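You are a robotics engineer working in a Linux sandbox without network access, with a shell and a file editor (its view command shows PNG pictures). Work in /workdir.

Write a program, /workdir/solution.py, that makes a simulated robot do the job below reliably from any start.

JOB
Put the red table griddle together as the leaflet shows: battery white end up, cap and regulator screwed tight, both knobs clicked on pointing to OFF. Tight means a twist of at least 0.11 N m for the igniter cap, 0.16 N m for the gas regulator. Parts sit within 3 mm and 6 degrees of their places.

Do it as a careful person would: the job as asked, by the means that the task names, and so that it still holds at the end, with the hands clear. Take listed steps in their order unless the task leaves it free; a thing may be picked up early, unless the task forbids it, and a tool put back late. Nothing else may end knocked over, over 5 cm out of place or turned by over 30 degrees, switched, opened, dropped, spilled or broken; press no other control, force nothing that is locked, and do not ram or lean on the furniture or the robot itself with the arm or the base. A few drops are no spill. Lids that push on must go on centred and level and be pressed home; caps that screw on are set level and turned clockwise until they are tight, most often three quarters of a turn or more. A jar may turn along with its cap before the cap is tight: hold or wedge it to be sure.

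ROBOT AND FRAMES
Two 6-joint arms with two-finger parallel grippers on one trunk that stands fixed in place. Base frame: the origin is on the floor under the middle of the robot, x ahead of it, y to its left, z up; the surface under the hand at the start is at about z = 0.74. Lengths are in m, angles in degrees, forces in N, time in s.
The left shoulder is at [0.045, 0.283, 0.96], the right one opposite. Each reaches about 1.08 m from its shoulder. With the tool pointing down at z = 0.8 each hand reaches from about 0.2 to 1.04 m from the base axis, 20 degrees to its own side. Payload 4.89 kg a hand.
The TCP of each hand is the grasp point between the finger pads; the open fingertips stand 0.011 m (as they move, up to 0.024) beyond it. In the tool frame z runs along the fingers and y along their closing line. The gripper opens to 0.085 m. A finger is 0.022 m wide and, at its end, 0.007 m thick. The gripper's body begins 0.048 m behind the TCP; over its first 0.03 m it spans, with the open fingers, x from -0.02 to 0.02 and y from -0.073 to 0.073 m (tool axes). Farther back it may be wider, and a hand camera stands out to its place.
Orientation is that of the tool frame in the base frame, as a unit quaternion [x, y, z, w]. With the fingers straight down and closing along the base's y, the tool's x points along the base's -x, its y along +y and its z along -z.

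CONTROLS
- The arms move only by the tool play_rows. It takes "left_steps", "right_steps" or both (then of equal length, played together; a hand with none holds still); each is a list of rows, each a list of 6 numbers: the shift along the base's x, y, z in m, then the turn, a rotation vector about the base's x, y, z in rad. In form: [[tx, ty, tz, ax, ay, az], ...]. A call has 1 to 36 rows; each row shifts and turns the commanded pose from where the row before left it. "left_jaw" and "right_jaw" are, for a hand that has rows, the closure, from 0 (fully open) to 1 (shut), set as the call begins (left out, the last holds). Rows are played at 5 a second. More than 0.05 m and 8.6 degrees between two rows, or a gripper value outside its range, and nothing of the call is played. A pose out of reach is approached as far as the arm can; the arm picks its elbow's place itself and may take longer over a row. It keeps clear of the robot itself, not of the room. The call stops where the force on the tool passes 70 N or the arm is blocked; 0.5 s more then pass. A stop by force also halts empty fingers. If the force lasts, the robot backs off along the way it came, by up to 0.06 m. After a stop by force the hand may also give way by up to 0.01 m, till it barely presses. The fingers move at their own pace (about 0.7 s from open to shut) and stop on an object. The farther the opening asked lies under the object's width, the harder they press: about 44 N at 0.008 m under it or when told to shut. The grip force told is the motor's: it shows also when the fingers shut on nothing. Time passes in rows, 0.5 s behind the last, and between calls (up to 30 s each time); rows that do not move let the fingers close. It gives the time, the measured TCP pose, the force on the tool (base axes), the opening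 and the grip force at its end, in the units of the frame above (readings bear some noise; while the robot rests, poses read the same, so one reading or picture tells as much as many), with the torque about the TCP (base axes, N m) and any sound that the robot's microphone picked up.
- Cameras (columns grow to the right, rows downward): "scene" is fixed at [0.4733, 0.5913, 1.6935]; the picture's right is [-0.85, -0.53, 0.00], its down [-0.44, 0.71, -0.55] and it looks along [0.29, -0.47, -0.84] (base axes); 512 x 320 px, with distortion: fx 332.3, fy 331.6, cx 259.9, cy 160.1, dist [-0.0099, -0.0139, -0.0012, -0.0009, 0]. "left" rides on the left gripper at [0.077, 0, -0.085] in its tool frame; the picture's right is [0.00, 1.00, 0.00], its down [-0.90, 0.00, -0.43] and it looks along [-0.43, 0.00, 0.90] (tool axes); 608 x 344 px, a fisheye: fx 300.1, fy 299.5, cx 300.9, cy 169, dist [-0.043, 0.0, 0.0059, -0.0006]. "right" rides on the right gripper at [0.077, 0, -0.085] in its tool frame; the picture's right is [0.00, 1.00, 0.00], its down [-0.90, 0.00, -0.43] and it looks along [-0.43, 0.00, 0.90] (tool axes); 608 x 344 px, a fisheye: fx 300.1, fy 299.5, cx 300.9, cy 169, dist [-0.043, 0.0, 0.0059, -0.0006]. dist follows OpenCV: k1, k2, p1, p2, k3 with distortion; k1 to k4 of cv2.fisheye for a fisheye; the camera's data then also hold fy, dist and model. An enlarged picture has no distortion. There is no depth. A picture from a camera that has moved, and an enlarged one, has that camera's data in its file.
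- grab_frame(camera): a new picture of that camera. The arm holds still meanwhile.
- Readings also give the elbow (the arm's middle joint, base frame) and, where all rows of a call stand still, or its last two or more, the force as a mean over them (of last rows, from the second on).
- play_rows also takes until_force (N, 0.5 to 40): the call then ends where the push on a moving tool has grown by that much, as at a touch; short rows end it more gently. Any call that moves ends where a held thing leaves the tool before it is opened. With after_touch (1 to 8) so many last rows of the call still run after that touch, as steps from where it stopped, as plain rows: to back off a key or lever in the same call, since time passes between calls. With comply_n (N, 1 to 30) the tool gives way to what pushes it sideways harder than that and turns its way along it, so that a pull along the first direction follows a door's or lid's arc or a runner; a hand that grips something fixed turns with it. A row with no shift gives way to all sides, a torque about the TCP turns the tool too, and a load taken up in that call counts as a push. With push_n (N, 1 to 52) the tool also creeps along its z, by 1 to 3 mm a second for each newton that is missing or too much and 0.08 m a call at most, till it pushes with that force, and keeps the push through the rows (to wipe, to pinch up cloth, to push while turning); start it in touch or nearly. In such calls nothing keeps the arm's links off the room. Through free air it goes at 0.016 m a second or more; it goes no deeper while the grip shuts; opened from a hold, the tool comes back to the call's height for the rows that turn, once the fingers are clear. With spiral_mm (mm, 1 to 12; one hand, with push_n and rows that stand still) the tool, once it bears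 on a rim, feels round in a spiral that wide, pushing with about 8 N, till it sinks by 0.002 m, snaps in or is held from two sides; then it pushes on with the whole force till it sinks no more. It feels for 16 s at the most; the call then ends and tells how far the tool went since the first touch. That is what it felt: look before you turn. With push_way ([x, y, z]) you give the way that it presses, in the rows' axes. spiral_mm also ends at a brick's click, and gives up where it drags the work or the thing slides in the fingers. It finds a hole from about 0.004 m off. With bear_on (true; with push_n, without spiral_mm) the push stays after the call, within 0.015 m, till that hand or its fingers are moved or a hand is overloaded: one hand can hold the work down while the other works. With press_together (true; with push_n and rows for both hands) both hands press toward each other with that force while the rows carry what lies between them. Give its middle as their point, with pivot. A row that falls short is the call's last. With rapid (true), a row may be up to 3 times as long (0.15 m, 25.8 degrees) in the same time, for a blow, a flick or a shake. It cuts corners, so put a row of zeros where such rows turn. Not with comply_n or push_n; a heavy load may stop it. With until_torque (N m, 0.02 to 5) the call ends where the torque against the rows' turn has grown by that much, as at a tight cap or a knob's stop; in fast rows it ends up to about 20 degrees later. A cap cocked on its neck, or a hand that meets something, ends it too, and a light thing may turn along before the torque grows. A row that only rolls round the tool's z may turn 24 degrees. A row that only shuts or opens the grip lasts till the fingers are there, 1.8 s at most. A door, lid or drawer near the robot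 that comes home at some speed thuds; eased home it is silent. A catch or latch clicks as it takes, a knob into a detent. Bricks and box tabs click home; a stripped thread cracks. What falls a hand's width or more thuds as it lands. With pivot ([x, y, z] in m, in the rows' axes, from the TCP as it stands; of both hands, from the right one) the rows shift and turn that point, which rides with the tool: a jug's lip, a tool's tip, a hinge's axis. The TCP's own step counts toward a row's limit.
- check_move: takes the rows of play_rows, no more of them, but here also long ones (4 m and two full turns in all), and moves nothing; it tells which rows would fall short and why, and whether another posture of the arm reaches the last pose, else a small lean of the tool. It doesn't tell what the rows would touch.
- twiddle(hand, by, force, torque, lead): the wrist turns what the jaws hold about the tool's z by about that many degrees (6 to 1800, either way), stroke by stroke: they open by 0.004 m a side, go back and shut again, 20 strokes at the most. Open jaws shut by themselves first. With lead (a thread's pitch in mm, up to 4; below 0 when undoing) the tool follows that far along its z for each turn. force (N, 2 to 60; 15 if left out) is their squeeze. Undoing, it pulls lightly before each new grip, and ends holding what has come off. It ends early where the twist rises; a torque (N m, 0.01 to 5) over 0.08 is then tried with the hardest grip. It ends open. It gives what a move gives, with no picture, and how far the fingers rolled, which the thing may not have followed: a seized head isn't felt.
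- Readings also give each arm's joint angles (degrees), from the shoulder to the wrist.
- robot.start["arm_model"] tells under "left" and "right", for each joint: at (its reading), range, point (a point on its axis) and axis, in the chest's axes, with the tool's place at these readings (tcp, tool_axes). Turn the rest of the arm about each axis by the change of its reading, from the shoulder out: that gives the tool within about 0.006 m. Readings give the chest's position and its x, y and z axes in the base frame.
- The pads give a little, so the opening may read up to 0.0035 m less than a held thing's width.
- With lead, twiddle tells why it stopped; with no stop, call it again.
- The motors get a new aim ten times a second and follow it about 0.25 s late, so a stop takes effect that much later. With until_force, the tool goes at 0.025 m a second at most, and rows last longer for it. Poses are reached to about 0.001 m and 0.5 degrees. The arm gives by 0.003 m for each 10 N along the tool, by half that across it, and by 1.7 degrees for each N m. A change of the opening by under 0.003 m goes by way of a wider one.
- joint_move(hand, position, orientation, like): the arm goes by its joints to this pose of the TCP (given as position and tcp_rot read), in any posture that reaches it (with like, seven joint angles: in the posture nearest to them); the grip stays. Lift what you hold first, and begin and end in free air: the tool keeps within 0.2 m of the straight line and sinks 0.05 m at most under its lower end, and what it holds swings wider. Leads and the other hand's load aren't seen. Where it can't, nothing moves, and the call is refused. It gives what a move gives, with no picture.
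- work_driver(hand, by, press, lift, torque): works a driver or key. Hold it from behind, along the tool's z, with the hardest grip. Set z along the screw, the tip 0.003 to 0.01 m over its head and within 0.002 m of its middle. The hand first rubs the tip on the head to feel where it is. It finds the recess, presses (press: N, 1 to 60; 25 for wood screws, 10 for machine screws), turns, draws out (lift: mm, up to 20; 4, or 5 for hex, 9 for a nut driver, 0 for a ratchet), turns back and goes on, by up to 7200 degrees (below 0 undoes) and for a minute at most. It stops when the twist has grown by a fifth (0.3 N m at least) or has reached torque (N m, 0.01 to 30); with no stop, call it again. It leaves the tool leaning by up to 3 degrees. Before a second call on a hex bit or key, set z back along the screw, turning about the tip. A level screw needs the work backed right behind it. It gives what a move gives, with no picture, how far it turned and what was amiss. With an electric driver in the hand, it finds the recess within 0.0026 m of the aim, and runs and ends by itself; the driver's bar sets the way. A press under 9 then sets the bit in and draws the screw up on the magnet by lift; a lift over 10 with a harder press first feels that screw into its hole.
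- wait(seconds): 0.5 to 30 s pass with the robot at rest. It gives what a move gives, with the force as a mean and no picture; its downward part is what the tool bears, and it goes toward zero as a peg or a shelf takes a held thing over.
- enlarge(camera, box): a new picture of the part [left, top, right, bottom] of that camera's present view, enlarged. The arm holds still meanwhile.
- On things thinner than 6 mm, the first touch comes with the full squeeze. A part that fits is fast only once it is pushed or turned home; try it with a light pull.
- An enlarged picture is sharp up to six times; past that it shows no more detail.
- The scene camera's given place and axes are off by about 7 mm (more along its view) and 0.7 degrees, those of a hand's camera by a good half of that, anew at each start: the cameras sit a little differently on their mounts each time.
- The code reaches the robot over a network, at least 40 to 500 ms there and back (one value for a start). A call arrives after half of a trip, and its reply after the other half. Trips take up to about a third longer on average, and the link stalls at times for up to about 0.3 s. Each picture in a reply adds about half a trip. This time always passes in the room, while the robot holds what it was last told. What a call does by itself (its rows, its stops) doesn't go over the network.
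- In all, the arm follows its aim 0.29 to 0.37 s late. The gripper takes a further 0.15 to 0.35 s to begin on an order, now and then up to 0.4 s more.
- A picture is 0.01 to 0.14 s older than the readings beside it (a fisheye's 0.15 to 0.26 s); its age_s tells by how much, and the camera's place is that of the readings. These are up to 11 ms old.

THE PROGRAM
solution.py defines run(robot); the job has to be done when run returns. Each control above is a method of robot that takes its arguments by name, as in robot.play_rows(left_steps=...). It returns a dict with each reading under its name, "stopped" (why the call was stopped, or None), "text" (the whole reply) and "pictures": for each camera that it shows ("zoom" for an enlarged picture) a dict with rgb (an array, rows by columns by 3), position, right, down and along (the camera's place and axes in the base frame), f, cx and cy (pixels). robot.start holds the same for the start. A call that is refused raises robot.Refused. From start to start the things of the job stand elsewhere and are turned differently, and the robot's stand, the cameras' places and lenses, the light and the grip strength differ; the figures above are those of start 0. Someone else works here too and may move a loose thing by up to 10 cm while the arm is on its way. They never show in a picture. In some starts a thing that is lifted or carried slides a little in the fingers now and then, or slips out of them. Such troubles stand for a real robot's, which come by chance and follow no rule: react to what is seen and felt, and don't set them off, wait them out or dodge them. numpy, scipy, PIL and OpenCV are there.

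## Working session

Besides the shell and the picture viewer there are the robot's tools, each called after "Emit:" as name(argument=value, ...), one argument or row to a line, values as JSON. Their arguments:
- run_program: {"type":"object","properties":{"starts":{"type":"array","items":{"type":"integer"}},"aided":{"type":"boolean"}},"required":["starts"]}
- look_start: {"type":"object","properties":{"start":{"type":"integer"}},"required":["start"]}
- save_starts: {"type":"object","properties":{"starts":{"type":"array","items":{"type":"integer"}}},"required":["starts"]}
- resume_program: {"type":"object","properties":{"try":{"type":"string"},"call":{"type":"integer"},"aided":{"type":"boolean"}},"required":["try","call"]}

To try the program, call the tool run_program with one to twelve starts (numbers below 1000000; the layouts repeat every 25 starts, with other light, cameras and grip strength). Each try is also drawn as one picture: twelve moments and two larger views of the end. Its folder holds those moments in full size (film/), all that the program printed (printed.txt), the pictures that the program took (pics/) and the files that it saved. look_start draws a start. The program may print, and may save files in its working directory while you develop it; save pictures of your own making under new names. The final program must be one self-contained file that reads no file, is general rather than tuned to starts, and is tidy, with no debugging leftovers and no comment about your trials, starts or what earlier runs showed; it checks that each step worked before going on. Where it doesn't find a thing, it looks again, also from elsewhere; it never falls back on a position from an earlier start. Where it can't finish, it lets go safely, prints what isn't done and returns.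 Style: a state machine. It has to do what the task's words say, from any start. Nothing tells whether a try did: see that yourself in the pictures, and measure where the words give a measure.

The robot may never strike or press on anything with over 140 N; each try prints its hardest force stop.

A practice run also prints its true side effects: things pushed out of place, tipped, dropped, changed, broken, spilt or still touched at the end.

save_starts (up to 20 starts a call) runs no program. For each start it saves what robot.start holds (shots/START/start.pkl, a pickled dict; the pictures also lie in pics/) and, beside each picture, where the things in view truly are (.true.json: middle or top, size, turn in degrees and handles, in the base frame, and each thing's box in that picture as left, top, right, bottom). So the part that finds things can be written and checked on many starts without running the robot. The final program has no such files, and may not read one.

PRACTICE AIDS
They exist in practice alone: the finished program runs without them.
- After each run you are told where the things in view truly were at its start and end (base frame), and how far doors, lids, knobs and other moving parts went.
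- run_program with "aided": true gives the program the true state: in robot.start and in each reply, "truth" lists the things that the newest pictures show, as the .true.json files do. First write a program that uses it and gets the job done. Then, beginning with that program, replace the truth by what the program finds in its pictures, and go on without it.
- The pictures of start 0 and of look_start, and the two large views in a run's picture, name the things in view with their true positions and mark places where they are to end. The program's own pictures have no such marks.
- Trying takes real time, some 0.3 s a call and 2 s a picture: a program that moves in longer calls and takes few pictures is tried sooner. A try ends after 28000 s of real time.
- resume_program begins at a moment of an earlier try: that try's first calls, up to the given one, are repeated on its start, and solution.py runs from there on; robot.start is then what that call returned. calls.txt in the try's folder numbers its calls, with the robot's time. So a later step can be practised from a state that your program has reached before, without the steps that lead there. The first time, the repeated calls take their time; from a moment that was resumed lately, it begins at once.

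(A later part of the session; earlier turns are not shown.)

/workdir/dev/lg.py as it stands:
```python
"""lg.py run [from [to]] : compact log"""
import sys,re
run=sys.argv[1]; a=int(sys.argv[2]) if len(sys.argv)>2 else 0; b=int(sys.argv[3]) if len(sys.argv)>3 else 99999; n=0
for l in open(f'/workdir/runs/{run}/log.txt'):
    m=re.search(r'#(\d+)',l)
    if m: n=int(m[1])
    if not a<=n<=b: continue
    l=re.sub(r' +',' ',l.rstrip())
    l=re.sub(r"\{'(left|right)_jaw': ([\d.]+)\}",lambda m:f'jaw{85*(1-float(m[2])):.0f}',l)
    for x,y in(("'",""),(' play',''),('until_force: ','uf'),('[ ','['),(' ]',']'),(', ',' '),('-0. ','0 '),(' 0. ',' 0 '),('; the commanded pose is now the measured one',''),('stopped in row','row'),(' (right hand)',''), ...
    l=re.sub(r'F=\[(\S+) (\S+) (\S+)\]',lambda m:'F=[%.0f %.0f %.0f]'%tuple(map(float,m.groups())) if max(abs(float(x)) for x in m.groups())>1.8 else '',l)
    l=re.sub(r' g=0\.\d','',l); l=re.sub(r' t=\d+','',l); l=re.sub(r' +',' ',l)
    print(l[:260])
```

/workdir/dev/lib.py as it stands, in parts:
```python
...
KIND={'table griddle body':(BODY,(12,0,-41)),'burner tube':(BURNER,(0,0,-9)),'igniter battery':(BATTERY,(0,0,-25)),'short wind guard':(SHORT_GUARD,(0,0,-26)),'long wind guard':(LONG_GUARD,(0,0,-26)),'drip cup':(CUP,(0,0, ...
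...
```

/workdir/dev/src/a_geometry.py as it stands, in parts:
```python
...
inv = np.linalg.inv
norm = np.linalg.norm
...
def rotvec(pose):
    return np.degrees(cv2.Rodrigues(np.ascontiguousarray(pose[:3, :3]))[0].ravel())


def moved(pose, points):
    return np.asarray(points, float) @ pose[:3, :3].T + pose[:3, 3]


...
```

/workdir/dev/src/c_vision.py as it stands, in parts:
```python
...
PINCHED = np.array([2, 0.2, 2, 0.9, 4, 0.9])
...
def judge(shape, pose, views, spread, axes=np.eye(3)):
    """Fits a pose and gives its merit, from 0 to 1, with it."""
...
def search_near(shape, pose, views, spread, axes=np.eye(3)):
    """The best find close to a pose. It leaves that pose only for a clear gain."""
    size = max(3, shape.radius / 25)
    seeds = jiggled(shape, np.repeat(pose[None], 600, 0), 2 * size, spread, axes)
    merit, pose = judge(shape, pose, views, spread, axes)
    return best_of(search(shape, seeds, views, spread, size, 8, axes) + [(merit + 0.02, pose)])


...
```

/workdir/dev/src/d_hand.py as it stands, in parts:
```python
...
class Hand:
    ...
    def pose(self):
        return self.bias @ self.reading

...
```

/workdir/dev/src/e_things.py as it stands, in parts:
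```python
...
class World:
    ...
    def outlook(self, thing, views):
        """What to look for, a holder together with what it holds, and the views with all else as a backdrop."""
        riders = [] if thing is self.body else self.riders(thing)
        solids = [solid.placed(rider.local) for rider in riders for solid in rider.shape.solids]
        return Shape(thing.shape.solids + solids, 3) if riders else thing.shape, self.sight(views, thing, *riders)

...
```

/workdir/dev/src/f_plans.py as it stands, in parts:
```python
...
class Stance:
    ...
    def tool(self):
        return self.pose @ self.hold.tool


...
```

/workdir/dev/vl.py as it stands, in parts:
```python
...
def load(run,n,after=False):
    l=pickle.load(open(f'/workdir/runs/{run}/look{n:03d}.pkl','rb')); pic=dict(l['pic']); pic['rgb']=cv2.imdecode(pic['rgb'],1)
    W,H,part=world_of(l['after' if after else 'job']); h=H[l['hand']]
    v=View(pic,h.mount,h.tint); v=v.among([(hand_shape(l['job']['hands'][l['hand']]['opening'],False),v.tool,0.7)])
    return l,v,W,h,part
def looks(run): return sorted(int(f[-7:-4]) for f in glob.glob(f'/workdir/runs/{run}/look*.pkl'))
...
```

```bash
cd /workdir/dev; python lg.py 022_start3 0 140 | cut -c1-190 | grep -v -E "^ #[0-9]+ [lr] n=1 p" 
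```

```text
CALIBRATE #0 None
 #1 l n=1 jaw51 p=[622.6 186. 1064.7] w=51.4
 #3 r n=1 jaw51 p=[629.3 -228.7 1079.2] w=51.2
SURVEY #4 None
 #5 r n=5 jaw85 p=[840.7 -242.2 1011.2] w=84.9
 #6 look r
 #7 r n=4 jaw85 p=[700.1 -216.6 1011.5] w=84.9
 #8 look r
 #9 r n=5 p=[620.5 -399. 1040.8] w=84.9
 #10 l n=7 jaw85 p=[840.5 399.4 1011.] w=85.0
 #11 look l
 #12 l n=4 jaw85 p=[699.9 421.9 1008.] w=85.0
 #13 look l
 #14 l n=8 jaw85 p=[720.2 97. 1010.7] w=85.0
 #15 look l
 hunt body m=0.82 at [859. 101. 782.] up [0. 0 1.] 17.3s
 hunt body m=0.86 at [858. 100. 781.] up [0. 0 1.] 5.0s
 hunt cooking plate m=0.84 at [736. 429. 759.] up [0 0 1.] 9.9s
 hunt cooking plate m=0.39 at [1154. -5. 759.] up [0 0 1.] 4.5s
 hunt guard block m=0.96 at [978. 425. 750.] up [0. 0 1.] 10.7s
 hunt guard block m=0.37 at [1174. -38. 750.] up [0. 0 1.] 8.4s
 hunt battery holder m=0.84 at [901. -153. 750.] up [0 0 1.] 4.5s
 hunt battery holder m=0.95 at [900. -154. 750.] up [0. 0 1.] 3.3s
 hunt igniter cap m=0.40 at [1134. 136. 750.] up [0 0 1.] 3.9s
 hunt igniter cap m=0.97 at [757. -268. 750.] up [0 0 1.] 1.8s
 hunt burner tube m=0.93 at [727. -88. 749.] up [0. 0 1.] 4.3s
 hunt burner tube m=0.92 at [718. -153. 749.] up [0. 0 1.] 2.2s
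 hunt burner tube m=0.92 at [719. -152. 749.] up [0. 0 1.] 3.0s
 hunt burner tube m=0.92 at [718. -153. 749.] up [0. 0 1.] 2.0s
 hunt knob m=0.44 at [1166. 83. 750.] up [0. 0 1.] 3.5s
 hunt knob m=0.88 at [773. -352. 750.] up [0. 0 1.] 1.8s
 hunt knob m=0.42 at [1166. 82. 750.] up [0. 0 1.] 2.8s
 hunt knob m=0.85 at [692. -214. 750.] up [0 0 1.] 2.1s
 hunt gas regulator m=0.48 at [1083. 201. 765.] up [0 0 1.] 4.0s
 hunt gas regulator m=0.90 at [866. -346. 765.] up [0 0 1.] 1.7s
 hunt drip cup m=0.54 at [1088. 124. 760.] up [0. 0 1.] 3.3s
 hunt drip cup m=0.78 at [1022. -166. 760.] up [0. 0 1.] 1.6s
CHOOSE #15 None
APPROACH #15 body slide body
 #16 l n=13 jaw60 p=[781.8 95.3 883.3] w=60.3
 #17 look l
 confirm body m=0.89 d=[0.4 1.3 0.3 0 0 -0.] at [870. 102. 741.] 0.7s
 plan SLIDE [l w3+20 c1.2 lean0 hd-87 at[781. 96. 818.]] -> [l w3+9 c1.2 lean0 hd-87 at[717. 93. 818.]] 1.1s
APPROACH #17 body slide body
 plan SLIDE [l w3+20 c1.2 lean0 hd-87 at[781. 97. 818.]] -> [l w3+9 c1.2 lean0 hd-87 at[718. 94. 818.]] 0.0s
GRASP #17 body slide body
 #18 l n=1 jaw23 p=[782.2 96.1 882.9] w=23.3
 #19 l n=13 {uf6} p=[781.5 98.4 820.] w=23.3
 #20 look l
 confirm body m=0.59 d=[0.1 0.3 0.1 0 0 0.] at [870. 102. 741.] 1.2s
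 #22 l n=1 jaw0 p=[782.3 96.7 817.1] F=[-3 0 1] w=2.9 g=31.0
SLIDE #22 body slide body
 #23 l n=13 {uf35} p=[722.8 95.9 817.5] F=[12 1 -1] w=2.9 g=30.6
 #24 l n=1 jaw13 p=[722.9 95.9 817.5] w=12.8
 #25 l n=3 p=[718.1 93.9 853.4] w=12.8
 #26 l n=1 jaw60 p=[717.4 93.7 881.4] w=60.1
 #27 look l
 confirm body m=0.89 d=[0.3 0.8 0.1 0 0 0.4] at [811. 102. 741.] 0.9s
CHOOSE #27 body slide body
APPROACH #27 burner tube
 #28 l n=13 p=[621.6 399.3 1041.] w=60.1
 #29 r n=10 jaw60 p=[699.7 -96.1 845.7] w=60.5
 #30 look r
 confirm burner tube m=0.88 d=[-0.9 -2. -0.1 0 0. -0.1] at [726. -90. 740.] 0.3s
 plan SEAT [r w18+20 c1.9 lean9 hd3 at[700. -91. 768.]] -> [r w18+9 c1.4 lean9 hd3 at[780. 159. 802.]] 4.6s
APPROACH #30 burner tube
 plan SEAT [r w18+20 c1.8 lean9 hd3 at[699. -93. 768.]] -> [r w18+9 c1.4 lean9 hd3 at[780. 159. 802.]] 2.3s
GRASP #30 burner tube
 #31 r n=1 jaw38 p=[700.1 -99.7 845.6] w=38.2
 #32 r n=16 {uf6} p=[699.5 -90.2 768.7] w=38.3
 #33 look r
 confirm burner tube m=0.91 d=[0.3 -0.2 -0.1 0 0 -0.] at [727. -90. 740.] 0.3s
 #35 r n=1 jaw0 p=[699.2 -91.6 767.9] w=17.7 g=34.4
CARRY #35 burner tube
 #36 r n=16 p=[780.3 160.5 862.7] w=17.7 g=35.1
AIM #36 burner tube
 #37 look r
 confirm body m=0.67 d=[-0.4 -2.5 -0.1 0 0. -0.2] at [810. 99. 741.] 0.8s
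 confirm burner tube m=0.83 d=[0.7 -0.1 0 0 -0.3 -0.3] at [808. 162. 835.] 0.4s
SEAT #37 burner tube
 #39 r n=10 {uf6} p=[779.7 157.4 813.8] w=17.7 g=34.5
 #44 r n=8 {uf4} p=[779.7 158. 801.8] w=17.7 g=34.9 ["row 8: the force on the tool changed by as much as was asked; the commanded pose now lies on the rows line as far along as t"]
RELEASE #44 burner tube
 #45 r n=1 jaw28 p=[779.7 158. 801.8] w=28.1
 #46 r n=2 p=[780. 154.9 822.5] w=28.1
 #47 r n=1 jaw60 p=[780.1 154.8 851.2] w=59.8
CHECK #47 burner tube
 #48 look r
 confirm body m=0.79 d=[-0.1 0.1 -0.5 0 0.1 0.] at [810. 99. 740.] 0.8s
 confirm burner tube m=0.78 d=[0 0.3 0 -0.1 0 -0.2] at [807. 160. 774.] 0.7s
CHOOSE #48 burner tube
APPROACH #48 burner tube
 #49 r n=11 jaw60 p=[718.9 -148.5 847.3] w=59.8
 #50 look r
 confirm burner tube m=0.96 d=[-0.3 -1.5 -0.1 0 0. -0.5] at [719. -153. 740.] 0.2s
 plan SEAT [r w18+20 c0.3 lean0 hd-2 at[719. -152. 766.]] -> [r w18+9 c0.2 lean0 hd3 at[813. 39. 800.]] 3.1s
APPROACH #50 burner tube
 plan SEAT [r w18+20 c0.3 lean0 hd-3 at[719. -153. 766.]] -> [r w18+9 c0.2 lean0 hd3 at[813. 39. 800.]] 2.7s
GRASP #50 burner tube
 #51 r n=1 jaw38 p=[719.2 -152.1 847.2] w=37.8
 #52 r n=17 {uf6} p=[719.8 -152.7 766.3] w=37.8
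 #53 look r
 confirm burner tube m=0.94 d=[0.1 -0.3 -0.1 0 0. -0.] at [719. -153. 740.] 0.3s
 #54 r n=1 jaw0 p=[719.8 -152.7 766.6] w=18.2 g=34.9
CARRY #54 burner tube
 #55 r n=14 p=[814.5 40. 860.6] w=17.5 g=34.7
AIM #55 burner tube
 #56 look r
 confirm body m=0.72 d=[0.5 0.4 -0.1 0 0. 0.1] at [811. 100. 740.] 1.1s
 confirm burner tube m=0.79 d=[0.2 0.1 -0.8 0.2 0.2 -0.4] at [814. 39. 834.] 0.4s
SEAT #56 burner tube
 #58 r n=10 {uf6} p=[814.5 41. 814.1] w=17.5 g=35.2
 #59 r n=9 {uf4} p=[814.5 40.9 801.4] w=17.5 g=34.9 ["row 9: the force on the tool changed by as much as was asked; the commanded pose now lies on the rows line as far along as t"]
RELEASE #59 burner tube
 #60 r n=1 jaw27 p=[814.2 41.9 801.6] w=27.5
 #61 r n=2 p=[814.3 41. 822.4] w=27.5
 #62 r n=1 jaw60 p=[814.7 41.3 850.] w=60.8
CHECK #62 burner tube
 #63 look r
 confirm body m=0.83 d=[0 0.1 0 0. 0 0.] at [811. 100. 740.] 0.9s
 confirm burner tube m=0.84 d=[-0.4 -0.1 0 -0.2 -0.1 0.1] at [814. 40. 774.] 0.6s
CHOOSE #63 burner tube
APPROACH #63 battery
 #64 r n=9 jaw60 p=[899.3 -153.7 857.9] w=60.8
 #65 look r
 confirm battery holder m=0.94 d=[0. 0.2 0 0 0 0.2] at [900. -155. 740.] 0.4s
 confirm battery m=0.91 d=[-0.2 0.1 0 0.1 0.3 -0.] at [900. -155. 746.] 0.7s
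 plan SEAT [r w14+20 c0.1 lean0 hd9 at[900. -154. 802.]] -> [r w14+9 c0.9 lean0 hd18 at[672. 202. 825.]] 2.0s
APPROACH #65 battery
 plan SEAT [r w14+20 c0.1 lean0 hd9 at[900. -155. 802.]] -> [r w14+9 c0.9 lean0 hd18 at[672. 202. 825.]] 0.4s
GRASP #65 battery
 #66 r n=1 jaw34 p=[899.9 -153.1 857.6] w=33.4
 #67 r n=11 {uf6} p=[900.3 -153. 802.8] w=33.4
 #68 look r
 confirm battery m=0.94 d=[-0.6 0.2 -0.1 0.1 0.2 -0.] at [901. -155. 746.] 0.6s
 #69 r n=1 jaw0 p=[900.3 -153. 802.9] w=13.9 g=34.9
CARRY #69 battery
 #70 r n=22 p=[673.1 205.2 878.] w=13.9 g=35.1
AIM #70 battery
 #71 look r
 confirm body m=0.76 d=[-0.5 -0.4 0 0 0 -0.1] at [810. 99. 740.] 0.8s
 confirm battery m=0.81 d=[-1.7 0 4.7 0 -1.2 0.] at [671. 204. 826.] 0.5s
SEAT #71 battery
 #73 r n=6 {uf6} p=[675.1 204.4 854.3] w=13.9 g=34.7
 #74 r n=17 {uf4} p=[674.9 204.5 853.8] w=13.9 g=35.1 ["row 3: the force on the tool changed by as much as was asked; the commanded pose now lies on the rows line as far along as t"]
RETRY #74 battery
 #75 r n=2 p=[675.9 203.8 864.6] w=13.9 g=35.0
AIM #75 battery
 #76 look r
 confirm body m=0.75 d=[-0.1 -0.1 0 0. 0 0.] at [810. 99. 740.] 0.8s
 confirm battery m=0.81 d=[-0.5 0 0.3 0 0.7 0.] at [672. 201. 813.] 0.4s
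SEAT #76 battery
 #78 r n=3 {uf6} p=[674. 204.6 853.7] w=13.9 g=34.3
 #81 r n=17 {uf4} p=[674.5 204.5 834.8] F=[-3 -1 -1] w=13.9 g=35.3 ["row 11: the force on the tool changed by as much as was asked; the commanded pose now lies on the rows line as far along 
 #82 r n=4 {push_n: 8 spiral_mm: 3 } p=[672.6 203.4 822.4] F=[-0 1 2] w=13.9 g=35.2 [the right tool went since the first touch: [-0.0016 -0.001 -0.0098] row 4: it sank and bears again or is 
RELEASE #82 battery
 #83 r n=1 jaw24 p=[672.6 203.4 822.4] w=23.7
 #84 r n=2 p=[673.2 203.3 837.] w=23.7
 #85 r n=1 jaw60 p=[674.3 203.8 864.9] w=61.2
CHECK #85 battery
 #86 look r
 confirm body m=0.84 d=[-0.1 -0.1 -0.1 0 0 -0.] at [810. 99. 740.] 0.7s
 confirm battery m=0.82 d=[16.7 2.7 1.4 3.2 -18.7 -1.] at [688. 206. 757.] 0.5s
INSPECT #86 battery
 #87 r n=14 p=[620.2 -399.4 1040.5] w=61.2
 #88 l n=15 jaw85 p=[663.7 246.7 899.7] w=84.8
 #89 look l
 #90 l n=15 jaw85 p=[715.6 200.8 900.9] w=84.8
 #91 look l
 #92 l n=15 jaw85 p=[665. 157.9 900.8] w=84.8
 #93 look l
 confirm body m=0.87 d=[0.7 2.7 0.5 0 0. 0.1] at [811. 102. 740.] 2.1s
 confirm battery m=0.93 d=[0.3 0.1 0.9 0.2 0.3 -0.] at [672. 205. 758.] 1.9s
CHOOSE #93 battery
APPROACH #93 igniter cap
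 #94 l n=15 p=[622.5 399.9 1040.] w=84.8
 #95 r n=7 jaw60 p=[758. -266.9 850.9] w=61.2
 #96 look r
 confirm igniter cap m=0.98 d=[-0.1 0.3 0 0. 0 -18.6] at [757. -268. 740.] 0.5s
 plan SEAT [r w28+20 c0.0 lean0 hd14 at[757. -268. 768.]] -> [r w28+9 c0.1 lean0 hd18 at[672. 204. 821.]] 1.1s
APPROACH #96 igniter cap
 plan SEAT [r w28+20 c0.0 lean0 hd14 at[757. -268. 768.]] -> [r w28+9 c0.1 lean0 hd18 at[672. 204. 821.]] 0.1s
GRASP #96 igniter cap
 #97 r n=1 jaw48 p=[757.5 -266. 850.8] w=48.7
 #98 r n=17 {uf6} p=[756.6 -265.8 767.1] w=48.7
 #99 look r
 confirm igniter cap m=1.01 d=[-0.4 0.4 0.1 0 0 -0.] at [758. -268. 740.] 0.5s
 #101 r n=1 jaw0 p=[757.3 -266.7 768.] w=27.4 g=34.8
CARRY #101 igniter cap
 #102 r n=25 p=[671.9 205. 861.7] w=27.4 g=35.1
AIM #102 igniter cap
 #103 look r
 confirm body m=0.69 d=[-0.7 -2.7 -0.3 0 0 -0.1] at [810. 99. 740.] 1.0s
 confirm igniter cap m=0.90 d=[-0.3 0 5.7 0 -14. -0.] at [671. 203. 840.] 0.6s
SEAT #103 igniter cap
 #104 r n=3 p=[674.5 204.5 861.8] w=27.4 g=35.0 [right hand out of reach approached as far as the arm can: row 3 (row 3: joint 3 at its end (1 is at the shoulder); short by 0.003 m and 5.0 d
 #105 r n=7 {uf6} p=[672.8 202.7 853.2] w=27.4 g=34.7 [right hand out of reach approached as far as the arm can: row 3 (row 3: joint 3 at its end (1 is at the shoulder); short by 0.005 m and
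 #110 r n=17 {uf4} p=[672. 200.5 834.2] w=27.4 g=34.9 [right hand out of reach approached as far as the arm can: row 6 (row 6: joint 3 at its end (1 is at the shoulder); short by 0.004 m and
RETRY #110 igniter cap
 #111 r n=2 p=[670.8 200.3 843.5] w=27.4 g=34.9
AIM #111 igniter cap
 #112 look r
 confirm body m=0.44 d=[0 0 0 0 0 -0.] at [810. 99. 740.] 0.9s
!!! TROUBLE the body is not where it was
RECOVER #112 igniter cap
 #113 r n=29 {uf4} p=[670.7 200. 833.7] w=27.4 g=34.5 ["row 6: the force on the tool changed by as much as was asked; the commanded pose now lies on the rows line as far along as t"]
 #114 r n=1 jaw37 p=[670.7 199.9 833.8] w=37.1
 #115 r n=3 p=[669.9 199. 857.9] w=37.1 [right hand out of reach approached as far as the arm can: row 3 (row 3: joint 3 at its end (1 is at the shoulder); short by 0.014 m and 0.0 degrees)]
LOOK_AROUND #115 igniter cap
 #116 r n=16 p=[668.9 197.2 869.5] w=37.1 [right hand out of reach approached as far as the arm can: row 1 (row 1: joint 3 at its end (1 is at the shoulder); short by 0.01 m and 0.0 degrees)
 #117 l n=15 jaw85 p=[652.9 266. 921.] w=84.8 [left hand out of reach approached as far as the arm can: row 13 (row 13: the arm would meet the other arm; short by 0.005 m and 2.0 degrees)]
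 #118 look l
 #119 l n=13 jaw85 p=[653. 265.8 921.4] w=84.8 [left hand out of reach approached as far as the arm can: row 1 (row 1: the arm would meet the other arm; short by 0.007 m and 6.0 degrees)]
 #120 look l
 #121 l n=27 jaw85 p=[653. 265.8 921.4] w=84.8 [left hand out of reach approached as far as the arm can: row 1 (row 1: the arm would meet the other arm; short by 0.004 m and 6.0 degrees)]
 #122 look l
 confirm cooking plate m=0.51 d=[1.8 1.1 0.2 0 0 0.3] at [727. 432. 740.] 1.5s
 confirm igniter cap m=0.02 d=[0.1 0 0 0 0. 0.] at [666. 197. 812.] 1.1s
 hunt cooking plate m=0.51 at [738. 430. 759.] up [0. 0 1.] 9.6s
 huntT cooking plate m=0.57 at [731. 283. 829.] up [0 0 1.] 47.4s
 huntT cooking plate m=0.45 at [775. 323. 842.] up [0.13 0.1 -0.99] 34.0s
 huntT cooking plate m=0.00 at [768. 245. 881.] up [0.52 0.46 -0.72] 32.7s
 huntT igniter cap m=0.43 at [751. 130. 772.] up [0.22 0.25 -0.94] 23.0s
 huntT igniter cap m=0.44 at [752. 130. 771.] up [0.21 0.22 -0.95] 13.7s
 huntT igniter cap m=0.33 at [666. 302. 753.] up [0.33 0.08 -0.94] 13.2s
SURVEY #122 igniter cap
 #123 l n=12 p=[621.3 396.9 1040.4] w=84.8
 #124 r n=11 jaw85 p=[842.6 -237.7 1011.2] w=85.4
 #125 look r
 #126 r n=4 jaw85 p=[698.5 -220. 1011.1] w=85.4
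 #127 look r
 #128 r n=5 p=[620.1 -398.1 1040.3] w=85.4
 #129 l n=5 jaw85 p=[840.2 399.3 1011.3] w=84.8
 #130 look l
 #131 l n=4 jaw85 p=[700.9 420.5 1009.9] w=84.8
 #132 look l
 #133 l n=8 jaw85 p=[720.4 99.7 1009.9] w=84.8
 #134 look l
 confirm body m=0.84 d=[1. 2.4 0.3 0 0 0.1] at [811. 102. 740.] 1.6s
 confirm guard block m=0.95 d=[-0.4 0 -0.1 0 0 -0.] at [978. 425. 740.] 1.3s
 confirm battery holder m=0.99 d=[0.1 -0.2 0 0 0. 0.1] at [899. -154. 740.] 0.4s
 confirm knob m=0.88 d=[0.1 -0.1 0 0 0 0.4] at [773. -352. 740.] 0.4s
 confirm knob m=0.84 d=[-0.1 -0.2 0 0 0 -0.7] at [692. -215. 740.] 0.4s
 confirm gas regulator m=0.89 d=[0.1 0 0 0 0 -46.4] at [866. -346. 740.] 0.5s
 confirm drip cup m=0.81 d=[-0.2 -0.2 0 0 0 0.8] at [1022. -166. 739.] 0.4s
 hunt cooking plate m=0.88 at [735. 429. 759.] up [0. 0 1.] 5.3s
 huntT cooking plate m=0.90 at [735. 429. 759.] up [0. 0 1.] 26.0s
 huntT cooking plate m=0.48 at [737. 44. 875.] up [-0.31 0.5 0.81] 16.0s
 huntT igniter cap m=0.83 at [651. 195. 806.] up [-1. 0 0.] 12.2s
 huntT igniter cap m=0.40 at [682. -210. 770.] up [0. 0 -1.] 7.3s
 huntT igniter cap m=0.85 at [651. 195. 807.] up [-1. 0 0.] 10.7s
 huntT igniter cap m=0.39 at [682. -210. 771.] up [0. 0 -1.] 6.3s
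CHOOSE #134 igniter cap
APPROACH #134 igniter cap
 #135 l n=9 jaw60 p=[635.6 181.8 882.6] w=60.0
 #136 look l
 confirm igniter cap m=0.72 d=[0 -0.3 6.6 -9.2 0 -0.] at [654. 197. 807.] 0.3s
 plan SEAT [l w28+20 c3.7 lean45 hd36 at[637. 184. 825.]] -> [l w28+9 c3.1 lean45 hd3 at[690. 205. 821.]] 0.8s
APPROACH #136 igniter cap
 plan SEAT [l w28+20 c3.5 lean45 hd27 at[629. 184. 825.]] -> [l w28+9 c3.1 lean45 hd3 at[690. 205. 821.]] 0.1s
GRASP #136 igniter cap
 #137 l n=2 jaw48 p=[628.5 183.6 882.8] w=48.0
 #138 l n=12 {uf6} p=[628.7 183. 825.] w=48.0
 #139 look l
 confirm igniter cap m=0.67 d=[0. -4.2 13.4 -11.6 0 -0.] at [644. 187. 807.] 0.5s
!!! TROUBLE the igniter cap is not between the fingers
RECOVER #139 igniter cap
 #140 l n=1 jaw58 p=[628.8 183. 824.4] w=58.1
```

```bash
cd /workdir/dev; cat > bench.py <<'EOF'
"""cache of confirm cases: (run, n, state, thing index)"""
from vl import *
def true_centre(l,t,W):
    c=[np.array(x['centre'])*1000 for x in l['truth'] or [] if x['name'] in KIND and KIND[x['name']][0] is t.kind]
    ctr=moved(t.pose,-np.array(KIND[[k for k,v in KIND.items() if v[0] is t.kind][0]][1]))
    return min(c,key=lambda p:norm(p-ctr))-ctr if c else None
def cases(runs,states):
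    for run in runs:
        for n in looks(run):
            l=pickle.load(open(f'/workdir/runs/{run}/look{n:03d}.pkl','rb'))
            if l['state'] in states: yield (run,n)+load(run,n)
def off(shape,A,B): return norm(moved(A,shape.corners)-moved(B,shape.corners),axis=1).mean()
EOF
cat > t13.py <<'EOF'
from bench import *
for run,n,l,v,W,h,p in cases(sys.argv[1:],['AIM']):
    if p.base is not h: continue
    h.bias=v.tool@inv(h.reading)
    shape,views=W.outlook(p,[v]); ax=h.pose[:3,:3]
    m0,T0=judge(shape,p.pose,views,PINCHED,ax); m1,T1=search_near(shape,p.pose,views,PINCHED,ax)
    e=true_centre(l,p,W); d=lambda T:np.r_[moved(T,shape.centre)-p.centre,rotvec(T@inv(p.pose))@ax[:,1]].round(1)
    if off(shape,T0,T1)>1.2 or m0<.72 or off(shape,T0,p.pose)>2.2: print(run[:3],run[9:],n,p.kind.name.split()[-1],f'{m0:.2f}',d(T0),f'{m1:.2f}',d(T1),'true',None if e is None else e.round(),flush=True)
EOF
export OMP_NUM_THREADS=1; (timeout 550 python t13.py 016_start{0,1,2,3,4} 022_start{0,1} > /tmp/a.txt 2>&1 & timeout 550 python t13.py 016_start{5,6,7} 015_start{0,1} 022_start{2,3} > /tmp/b.txt 2>&1; wait); cat /tmp/a.txt /tmp/b.txt | sed 's/  */ /g'
```

```text
016 0 244 cup 0.68 [-0.1 0. 0.3 -0. ] 0.70 [-0.1 0. 0.3 -0. ] true [-1. -1. -1.]
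016 0 278 plate 0.58 [-0. 0. -0. 0.7] 0.60 [-0. 0. -0. 0.7] true [-0. 1. -3.]
016 1 239 cup 0.70 [-0. -0. 0.2 0. ] 0.72 [-0. -0. 0.2 0. ] true [-2. 1. 1.]
016 1 247 cup 0.72 [ 0.2 -0. -0.2 -0.1] 0.74 [-0.9 0. -0.3 -1.7] true [-1. 1. 0.]
016 2 87 cap 0.87 [-0.9 -0.3 1.1 0.4] 0.93 [-3.2 -1. 3.5 -9.7] true [ 0. -0. 0.]
016 2 237 cup 0.59 [-0.8 -0. -0. 0. ] 0.72 [-0. -0. -1.8 -0. ] true [ 0. -1. -0.]
016 2 247 cup 0.45 [-0.1 -0. -0.6 0.6] 0.74 [-6.9 -0.1 -1.8 35.2] true [-5. -0. 5.]
016 2 257 cup 0.46 [ 0.1 -0. 0.3 0.8] 0.74 [-8.4 -0.1 -5.2 23.5] true [-4. -0. 2.]
016 2 266 cup 0.25 [-0. 0. -0.4 -1. ] 0.39 [-8.9 -1. 10.9 -1.3] true [-2. -0. -3.]
016 3 24 tube 0.75 [ 0.4 0.1 -0.1 -0.2] 0.79 [ 2. 0.2 -0.9 -0.6] true [2. 2. 1.]
016 3 54 battery 0.74 [-0.5 -0.2 -0.9 -1.6] 0.80 [-3.7 -1.3 2.9 -4.1] true [-0. 1. -1.]
016 3 164 guard 0.92 [-0. 0.5 0.3 0.6] 0.95 [-0.1 0.3 -6. 0.7] true [ 1. -1. -4.]
016 3 252 cup 0.66 [ 0.1 0. 0.3 -1.6] 0.71 [ 2. 0.1 -1.9 -0.2] true [ 0. 1. -0.]
016 4 75 cap 0.88 [-0.3 -0.1 1.1 0.1] 0.92 [-2.1 -0.8 3. -9.1] true [-1. 1. 1.]
016 4 162 guard 0.89 [-0. 0. 0.2 0.8] 0.95 [-0.2 3.2 -8. 7.3] true [1. 1. 0.]
016 4 222 cup 0.71 [ 0.9 0. 0.1 -1. ] 0.75 [ 1.2 0. -1.3 -4.5] true [-0. 0. -1.]
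016 4 232 cup 0.51 [ 0.1 -0. -0.2 0.7] 0.63 [ -6.9 -0.2 -2.2 -14.3] true [-0. 1. -0.]
016 4 238 cup 0.64 [0.1 0. 0.4 0.1] 0.66 [0.1 0. 0.4 0.1] true [-1. 1. 0.]
016 4 245 cup 0.63 [ 0. -0. 0.1 0. ] 0.65 [ 0. -0. 0.1 0. ] true [-1. 1. 0.]
022 1 87 battery 0.71 [ 0.4 0.1 -0.1 0.2] 0.74 [-3.4 -0.8 6.6 -1.8] true [-1. 0. -0.]
022 1 237 guard 0.92 [ 0. 0. -0.4 -2.2] 0.94 [ 0. 0. -0.4 -2.2] true [1. 7. 0.]
022 1 247 guard 0.88 [-0.1 0. -0.2 0.7] 0.91 [-0. -0.1 -0.1 3.9] true [1. 7. 3.]
022 1 276 guard 0.94 [-0.1 0. -0.5 -0.1] 0.97 [-0.1 -3.3 -1.8 0.6] true [ 1. -3. -1.]
022 1 375 cup 0.81 [ 0.8 -0.1 -2.1 0.4] 0.83 [ 0.8 -0.1 -2.1 0.4] true [-1. 0. -0.]
022 1 394 cup 0.79 [ 1. -0.1 -2. 0.5] 0.81 [ 1. -0.1 -2. 0.5] true [-1. 0. -1.]
022 1 413 cup 0.74 [-0.4 -0. -0.2 -0.7] 0.82 [ 1.6 -0.1 -3.4 0.7] true [-1. 0. -1.]
022 1 432 cup 0.73 [ 0.6 -0. -1.2 0. ] 0.78 [ 1.7 -0.1 -2.4 0.1] true [-1. 1. -0.]
022 1 451 cup 0.73 [ 1.1 -0.1 -0.5 0. ] 0.78 [ 2.3 -0.1 -2. 0. ] true [-0. -0. -0.]
022 1 507 cup 0.82 [ 1. -0.1 -2.2 0.6] 0.84 [ 1. -0.1 -2.2 0.6] true [-1. 0. -1.]
022 1 525 cup 0.74 [ 1. -0. -1.1 0.4] 0.80 [ 2.3 -0.1 -2.6 0.5] true [-1. 0. -1.]
016 5 54 battery 0.78 [ 0.2 0. -0. 0.4] 0.83 [-2.7 -0.7 5.1 -1. ] true [ 1. -1. -0.]
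016 5 156 guard 0.85 [ 0.1 0. -0.3 -0.3] 0.89 [ 0.1 2.3 0.1 -0.6] true [-1. -2. -0.]
016 5 200 guard 0.86 [ 0.3 0.1 0.3 -1. ] 0.89 [2.9 0. 1. 2.7] true [1. 0. 0.]
016 6 54 battery 0.74 [ 0.5 0.1 0.2 -0.7] 0.78 [-3.6 -1.1 5.8 -2.8] true [-1. -1. -0.]
016 6 81 cap 0.84 [-0.3 -0.1 0.7 0.2] 0.87 [-1.4 -0.4 1.9 -3.3] true [-2. -1. 1.]
016 6 121 knob 0.78 [ 0.3 0.1 -0.8 0.1] 0.81 [ 0.4 0.1 -0.4 9. ] true [-1. -1. -1.]
016 6 236 plate 0.50 [-0.1 -0. 0. 0.2] 0.61 [ 0.1 -25.1 -29.4 -8.2] true [ 1. 0. -6.]
016 7 55 battery 0.74 [ 0. 0. -0.2 -0.1] 0.78 [-1.8 -0.4 2.7 -1.5] true [ 1. -1. -1.]
016 7 69 cap 0.85 [-0.1 -0. 0.9 0.4] 0.88 [-1.4 -0.4 2.7 -1.6] true [ 1. -2. 0.]
016 7 219 cup 0.67 [ 1.1 -0. -0.4 -0.6] 0.69 [ 1.1 -0. -0.4 -0.6] true [ 2. -2. -1.]
016 7 228 cup 0.67 [ 0.3 -0. -0.1 1. ] 0.72 [-0.1 -0. 0. -1.9] true [ 1. -2. 1.]
016 7 238 cup 0.66 [ 0.3 0. -0.1 0.1] 0.72 [-2.7 0. -2.1 7.1] true [ 1. -2. 1.]
016 7 248 cup 0.67 [ 0.3 -0. 0.4 0. ] 0.69 [ 0.3 -0. 0.4 0. ] true [ 1. -1. 2.]
015 0 189 guard 0.86 [-0.2 0. -0.4 -0.1] 0.88 [-0.1 -0.8 -0.5 -1.9] true [-0. 0. -0.]
022 2 110 cap 0.90 [-0.7 -0.2 1.1 0.3] 0.93 [-2.6 -0.8 3. -8.5] true [ 1. -1. -0.]
022 2 155 knob 0.31 [ 0.3 0.1 0.3 -0.1] 0.84 [-0.2 -0.1 -6.1 1.5] true [ 2. -0. -7.]
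022 2 215 guard 0.77 [0. 0.1 0. 0.5] 0.89 [-0.5 13.1 -9.3 3. ] true [-1. 12. -2.]
022 3 76 battery 0.77 [-0.2 -0.1 -0.5 -0.2] 0.82 [-1.3 -0.5 2.4 0.1] true [ 3. 2. -5.]
022 3 103 cap 0.86 [ 0.6 0.2 2. -0.2] 0.89 [-0.2 -0.1 2.9 -4.2] true [1. 1. 2.]
022 3 232 cap 0.89 [-0.7 -0. 0.4 -0.8] 0.92 [-5.7 -0.3 -8.7 13.9] true [-1. -1. -2.]
022 3 263 cap 0.88 [-0.4 -0. 0.3 -1. ] 0.92 [-3.9 -0.2 -5.4 12.6] true [-1. -1. -2.]
```

```bash
cd /workdir/dev; sed -n '116,122p' ../runs/022_start3/calls.txt; python lg.py 022_start3 195 275 | cut -c1-170 | grep -E "plan|TROUBLE|cap m|^(GRASP|AIM|SEAT|RECOVER|RELEASE|SCREW|RETRY)|jaw0|uf|heard" | head -60; python vl.py 022_start3 136 139 232 263 -s 0.75
```

```text
116 294.3 s play_rows
117 298.1 s play_rows
118 298.4 s enlarge
119 300.1 s play_rows
120 300.5 s enlarge
121 302.3 s play_rows
122 302.6 s enlarge
 confirm igniter cap m=0.77 d=[-0.1 2.3 -6.4 6.1 0 0.] at [659. 203. 807.] 0.6s
 confirm igniter cap m=0.73 d=[0 -1.6 6.6 -5.2 0 -0.] at [654. 198. 807.] 0.4s
 plan SEAT [l w28+20 c3.6 lean45 hd33 at[635. 187. 825.]] -> [l w28+9 c3.1 lean45 hd3 at[690. 205. 822.]] 1.0s
 plan SEAT [l w28+20 c3.5 lean45 hd28 at[629. 184. 825.]] -> [l w28+9 c3.1 lean45 hd3 at[690. 205. 822.]] 0.1s
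GRASP #211 igniter cap
 #213 l n=12 {uf6} p=[627.2 183.8 823.1] w=48.0
 confirm igniter cap m=0.57 d=[0 -6.7 10.3 -21.5 0 -0.] at [648. 187. 807.] 0.4s
 #216 l n=1 jaw0 p=[628.1 181.6 828.1] F=[-5 -1 6] w=0.0 g=24.9
!!! TROUBLE the igniter cap is not in the fingers as it should be
RECOVER #216 igniter cap
 huntT igniter cap m=0.86 at [653. 197. 801.] up [-0.99 0.1 0.06] 14.5s
 confirm igniter cap m=0.96 d=[-0.1 0 1.4 0.2 0 0.] at [660. 202. 801.] 0.4s
 plan SEAT [l w28+20 c3.4 lean42 hd35 at[639. 187. 821.]] -> [l w28+9 c3.1 lean45 hd3 at[690. 205. 822.]] 1.0s
 plan SEAT [l w28+20 c3.4 lean42 hd36 at[637. 186. 821.]] -> [l w28+9 c3.1 lean45 hd3 at[690. 205. 822.]] 0.1s
GRASP #226 igniter cap
 #228 l n=12 {uf6} p=[637.6 184.9 821.3] w=48.1
 confirm igniter cap m=0.92 d=[-0.2 0 0.8 0 0 -0.] at [659. 201. 801.] 0.4s
 #230 l n=1 jaw0 p=[637.5 184.9 821.2] w=27.1 g=34.9
AIM #231 igniter cap
!!! TROUBLE the body is not where it was
RECOVER #232 igniter cap
 #234 l n=19 {uf4} p=[638.3 183.1 823.3] F=[-3 -1 1] w=27.1 g=34.2
 #235 l n=18 {uf4} p=[638.1 183.3 821.3] w=27.1 g=35.4 ["row 3: the force on the tool changed by as much as was asked; the commanded pose now lies on the rows line as far
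 confirm igniter cap m=0.87 d=[0.1 0 -1.8 0.6 0 0.] at [661. 202. 800.] 1.1s
 confirm igniter cap m=0.80 d=[0 0.1 0.2 0.5 0 0.] at [661. 202. 800.] 1.0s
 confirm igniter cap m=0.97 d=[0 -0.4 1. -0.8 0 -0.] at [661. 201. 800.] 0.4s
 plan SEAT [l w28+20 c3.5 lean42 hd36 at[639. 185. 820.]] -> [l w28+9 c3.1 lean45 hd3 at[690. 206. 822.]] 1.1s
 plan SEAT [l w28+20 c3.4 lean42 hd36 at[638. 185. 820.]] -> [l w28+9 c3.1 lean45 hd3 at[690. 206. 822.]] 0.1s
GRASP #257 igniter cap
 #259 l n=12 {uf6} p=[638. 183. 821.2] w=48.5
 confirm igniter cap m=0.94 d=[-0.1 -0.1 0.7 0.1 0 0.] at [660. 200. 800.] 0.4s
 #261 l n=1 jaw0 p=[637.9 183. 821.1] w=27.3 g=34.8
AIM #262 igniter cap
!!! TROUBLE the body is not where it was
RECOVER #263 igniter cap
 #265 l n=19 {uf4} p=[638.5 184.9 832.9] w=27.3 g=34.7 ["row 18: the force on the tool changed by as much as was asked; the commanded pose now lies on the rows line as fa
 #267 l n=3 p=[638.5 184.5 870.7] w=37.2 [heard: thud thud]
 confirm igniter cap m=0.30 d=[-0.8 -19.6 15.1 -32.9 -0.1 -2.] at [660. 178. 812.] 1.1s
 huntT igniter cap m=0.36 at [844. 225. 791.] up [-0.07 0.74 -0.67] 12.8s
 huntT igniter cap m=0.34 at [731. 156. 789.] up [-0.31 0.32 -0.9] 11.0s
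 huntT igniter cap m=0.38 at [729. 158. 792.] up [0.38 0.3 -0.88] 11.4s
```

View /workdir/pics/v.png

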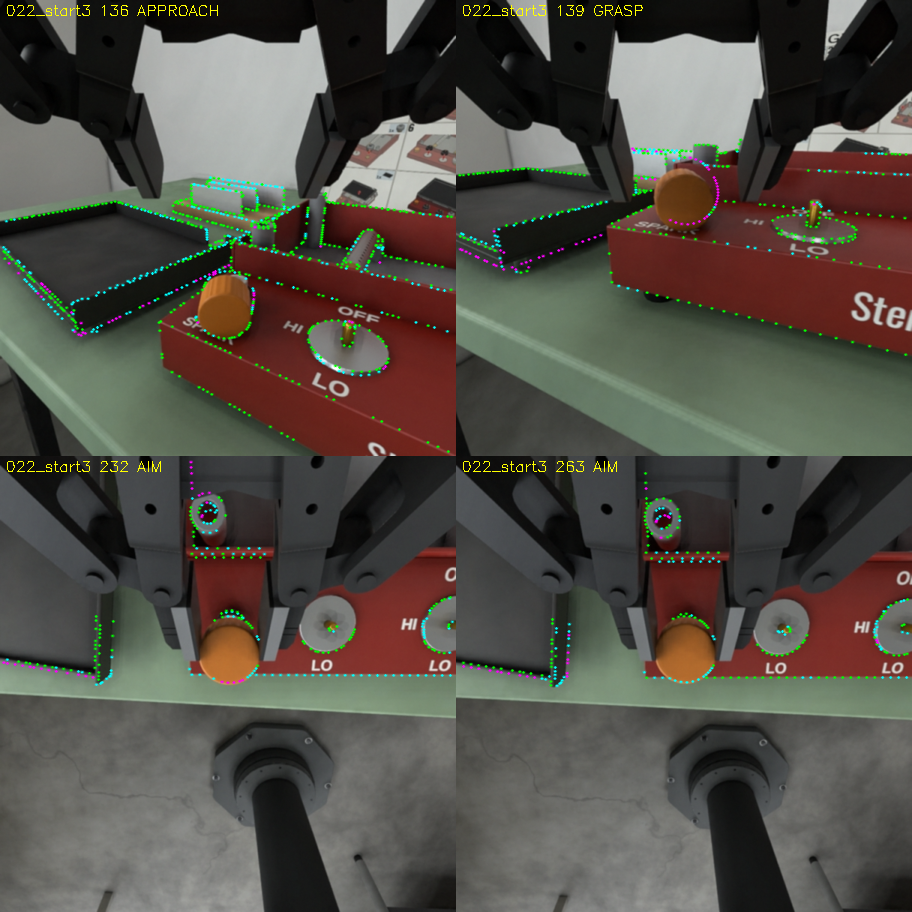

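```bash
cd /workdir/dev; python lg.py 022_start2 228 246 | cut -c1-190; python lg.py 022_start1 225 262 | cut -c1-190 | grep -E "confirm|uf4|spiral|TROUBLE|^(AIM|RETRY|CHECK|GRASP)"
```

```text
 #228 l n=8 jaw60 p=[914.3 388.9 860.6] w=60.4
 #229 look l
 confirm guard block m=0.85 d=[-5.5 -0.1 -0.2 0 0 0.1] at [914. 365. 740.] 0.7s
 confirm short guard m=0.93 d=[-10.7 -13.1 0.5 -3.3 4.9 0.2] at [906. 350. 747.] 0.4s
 plan SEAT [l w3+20 c1.4 lean0 hd-80 at[915. 390. 810.]] -> [l w3+9 c0.9 lean0 hd1 at[797. -62. 838.]] 1.7s
APPROACH #229 short guard
 plan SEAT [l w3+20 c2.4 lean6 hd-80 at[906. 379. 808.]] -> [l w3+9 c0.9 lean0 hd1 at[797. -62. 838.]] 0.1s
GRASP #229 short guard
 #230 l n=1 jaw23 p=[908.6 378.2 860.2] w=23.6
 #231 l n=11 {uf6} p=[906.1 379.6 807.] w=23.6
 #232 look l
 confirm short guard m=0.86 d=[0.2 0.1 0 0 0.3 0.2] at [906. 350. 747.] 0.4s
 #233 l n=1 p=[904.9 378.2 808.7] w=23.6
 #234 l n=1 jaw0 p=[905. 378.3 809.2] w=2.9 g=20.2
CARRY #234 short guard
 #235 l n=24 p=[900.9 360.7 905.7] w=0.2 g=20.3 [row 8: the held thing left the tool]
!!! TROUBLE the left hand was stopped: row 8: the held thing left the tool
RECOVER #235 short guard
 #236 l n=1 jaw10 p=[900.7 362.1 905.7] w=10.0
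 #237 l n=1 p=[900.7 362.1 905.7] w=10.0
LOOK_AROUND #237 short guard
 #238 l n=4 jaw85 p=[896.6 290.2 900.1] w=84.7
 #239 look l
 #240 l n=15 jaw85 p=[948.8 333.7 899.7] w=84.7
 #241 look l
 #242 l n=15 jaw85 p=[896.4 378.9 900.6] w=84.7
 #243 look l
 confirm cooking plate m=0.76 d=[-1.2 -0.5 0.1 0 0 0.2] at [732. 463. 740.] 1.7s
 confirm guard block m=0.75 d=[-9.7 0 -0.3 0 0 0.6] at [904. 363. 740.] 1.7s
 huntT short guard m=0.79 at [827. 1. 772.] up [-0.83 -0.38 0.4] 16.1s
 huntT short guard m=0.88 at [1070. 154. 779.] up [-0.77 -0.44 0.47] 12.2s
CHOOSE #243 short guard
APPROACH #243 short guard
!!! TROUBLE no way to take the short guard
 plan none 1.2s
RECOVER #243 short guard
 #244 l n=1 jaw85 p=[896.4 379. 900.5] w=84.7
 #245 l n=1 p=[896.4 379. 900.5] w=84.7
LOOK_AROUND #245 short guard
 #246 l n=5 jaw85 p=[1007. 209.6 882.4] w=84.7
 confirm guard block m=0.76 d=[1. 0.1 0 0 0 0.1] at [914. 394. 740.] 0.8s
 confirm guard block m=0.72 d=[1.1 0.2 -0.2 0 0 -0.1] at [916. 394. 739.] 0.7s
 confirm long guard m=0.95 d=[-8.1 -3.9 0 4.4 1.7 -0.1] at [948. 395. 745.] 0.5s
 confirm guard block m=0.79 d=[-0.3 -0.5 0 0 0 0.1] at [915. 394. 739.] 0.7s
 confirm long guard m=0.97 d=[0 -0.2 0 -0.2 0 0.] at [947. 395. 745.] 0.4s
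GRASP #230 long guard
 confirm long guard m=0.92 d=[0.1 -0.1 -0.1 -0.3 0 0.1] at [948. 395. 745.] 0.6s
AIM #236 long guard
 confirm body m=0.78 d=[-0.8 0.7 -0.2 0 0 0.] at [811. 92. 740.] 1.3s
 confirm long guard m=0.94 d=[0. 1. -0.3 2.2 -0.1 0.] at [904. 120. 838.] 0.5s
 #244 l n=15 {uf4} p=[909.7 126.9 861.7] w=2.8 g=30.4 ["row 5: the force on the tool changed by as much as was asked; the commanded pose now lies on the rows line as far along as th"]
 #245 l n=4 {push_n: 8 spiral_mm: 3 } p=[909.7 124.8 848.] w=2.8 g=31.3 [the left tool went since the first touch: [-0.0006 -0.0015 -0.0118] row 4: it sank and bears again or is held from tw
RETRY #245 long guard
AIM #246 long guard
 confirm body m=0.73 d=[0.1 -0.2 -0.1 0 0 -0.1] at [811. 92. 740.] 1.1s
 confirm long guard m=0.92 d=[0.2 -1.7 -0.1 -3.7 -0.3 0.] at [908. 132. 811.] 0.5s
 #254 l n=14 {uf4} p=[909.2 126.9 860.7] w=2.8 g=31.4 ["row 5: the force on the tool changed by as much as was asked; the commanded pose now lies on the rows line as far along as th"]
 #255 l n=4 {push_n: 8 spiral_mm: 3 } p=[908.7 124.6 847.3] w=2.8 g=30.7 [the left tool went since the first touch: [-0.0003 -0.0017 -0.0101] row 4: it sank and bears again or is held from t
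RETRY #255 long guard
AIM #256 long guard
 confirm body m=0.60 d=[0.3 0 0 0. 0 0.] at [812. 92. 740.] 0.9s
!!! TROUBLE the body is not where it was
 #259 l n=34 {uf4} p=[950.9 392.7 819.9] w=2.8 g=31.0 ["row 32: the force on the tool changed by as much as was asked; the commanded pose now lies on the rows line as far along as t"]
```

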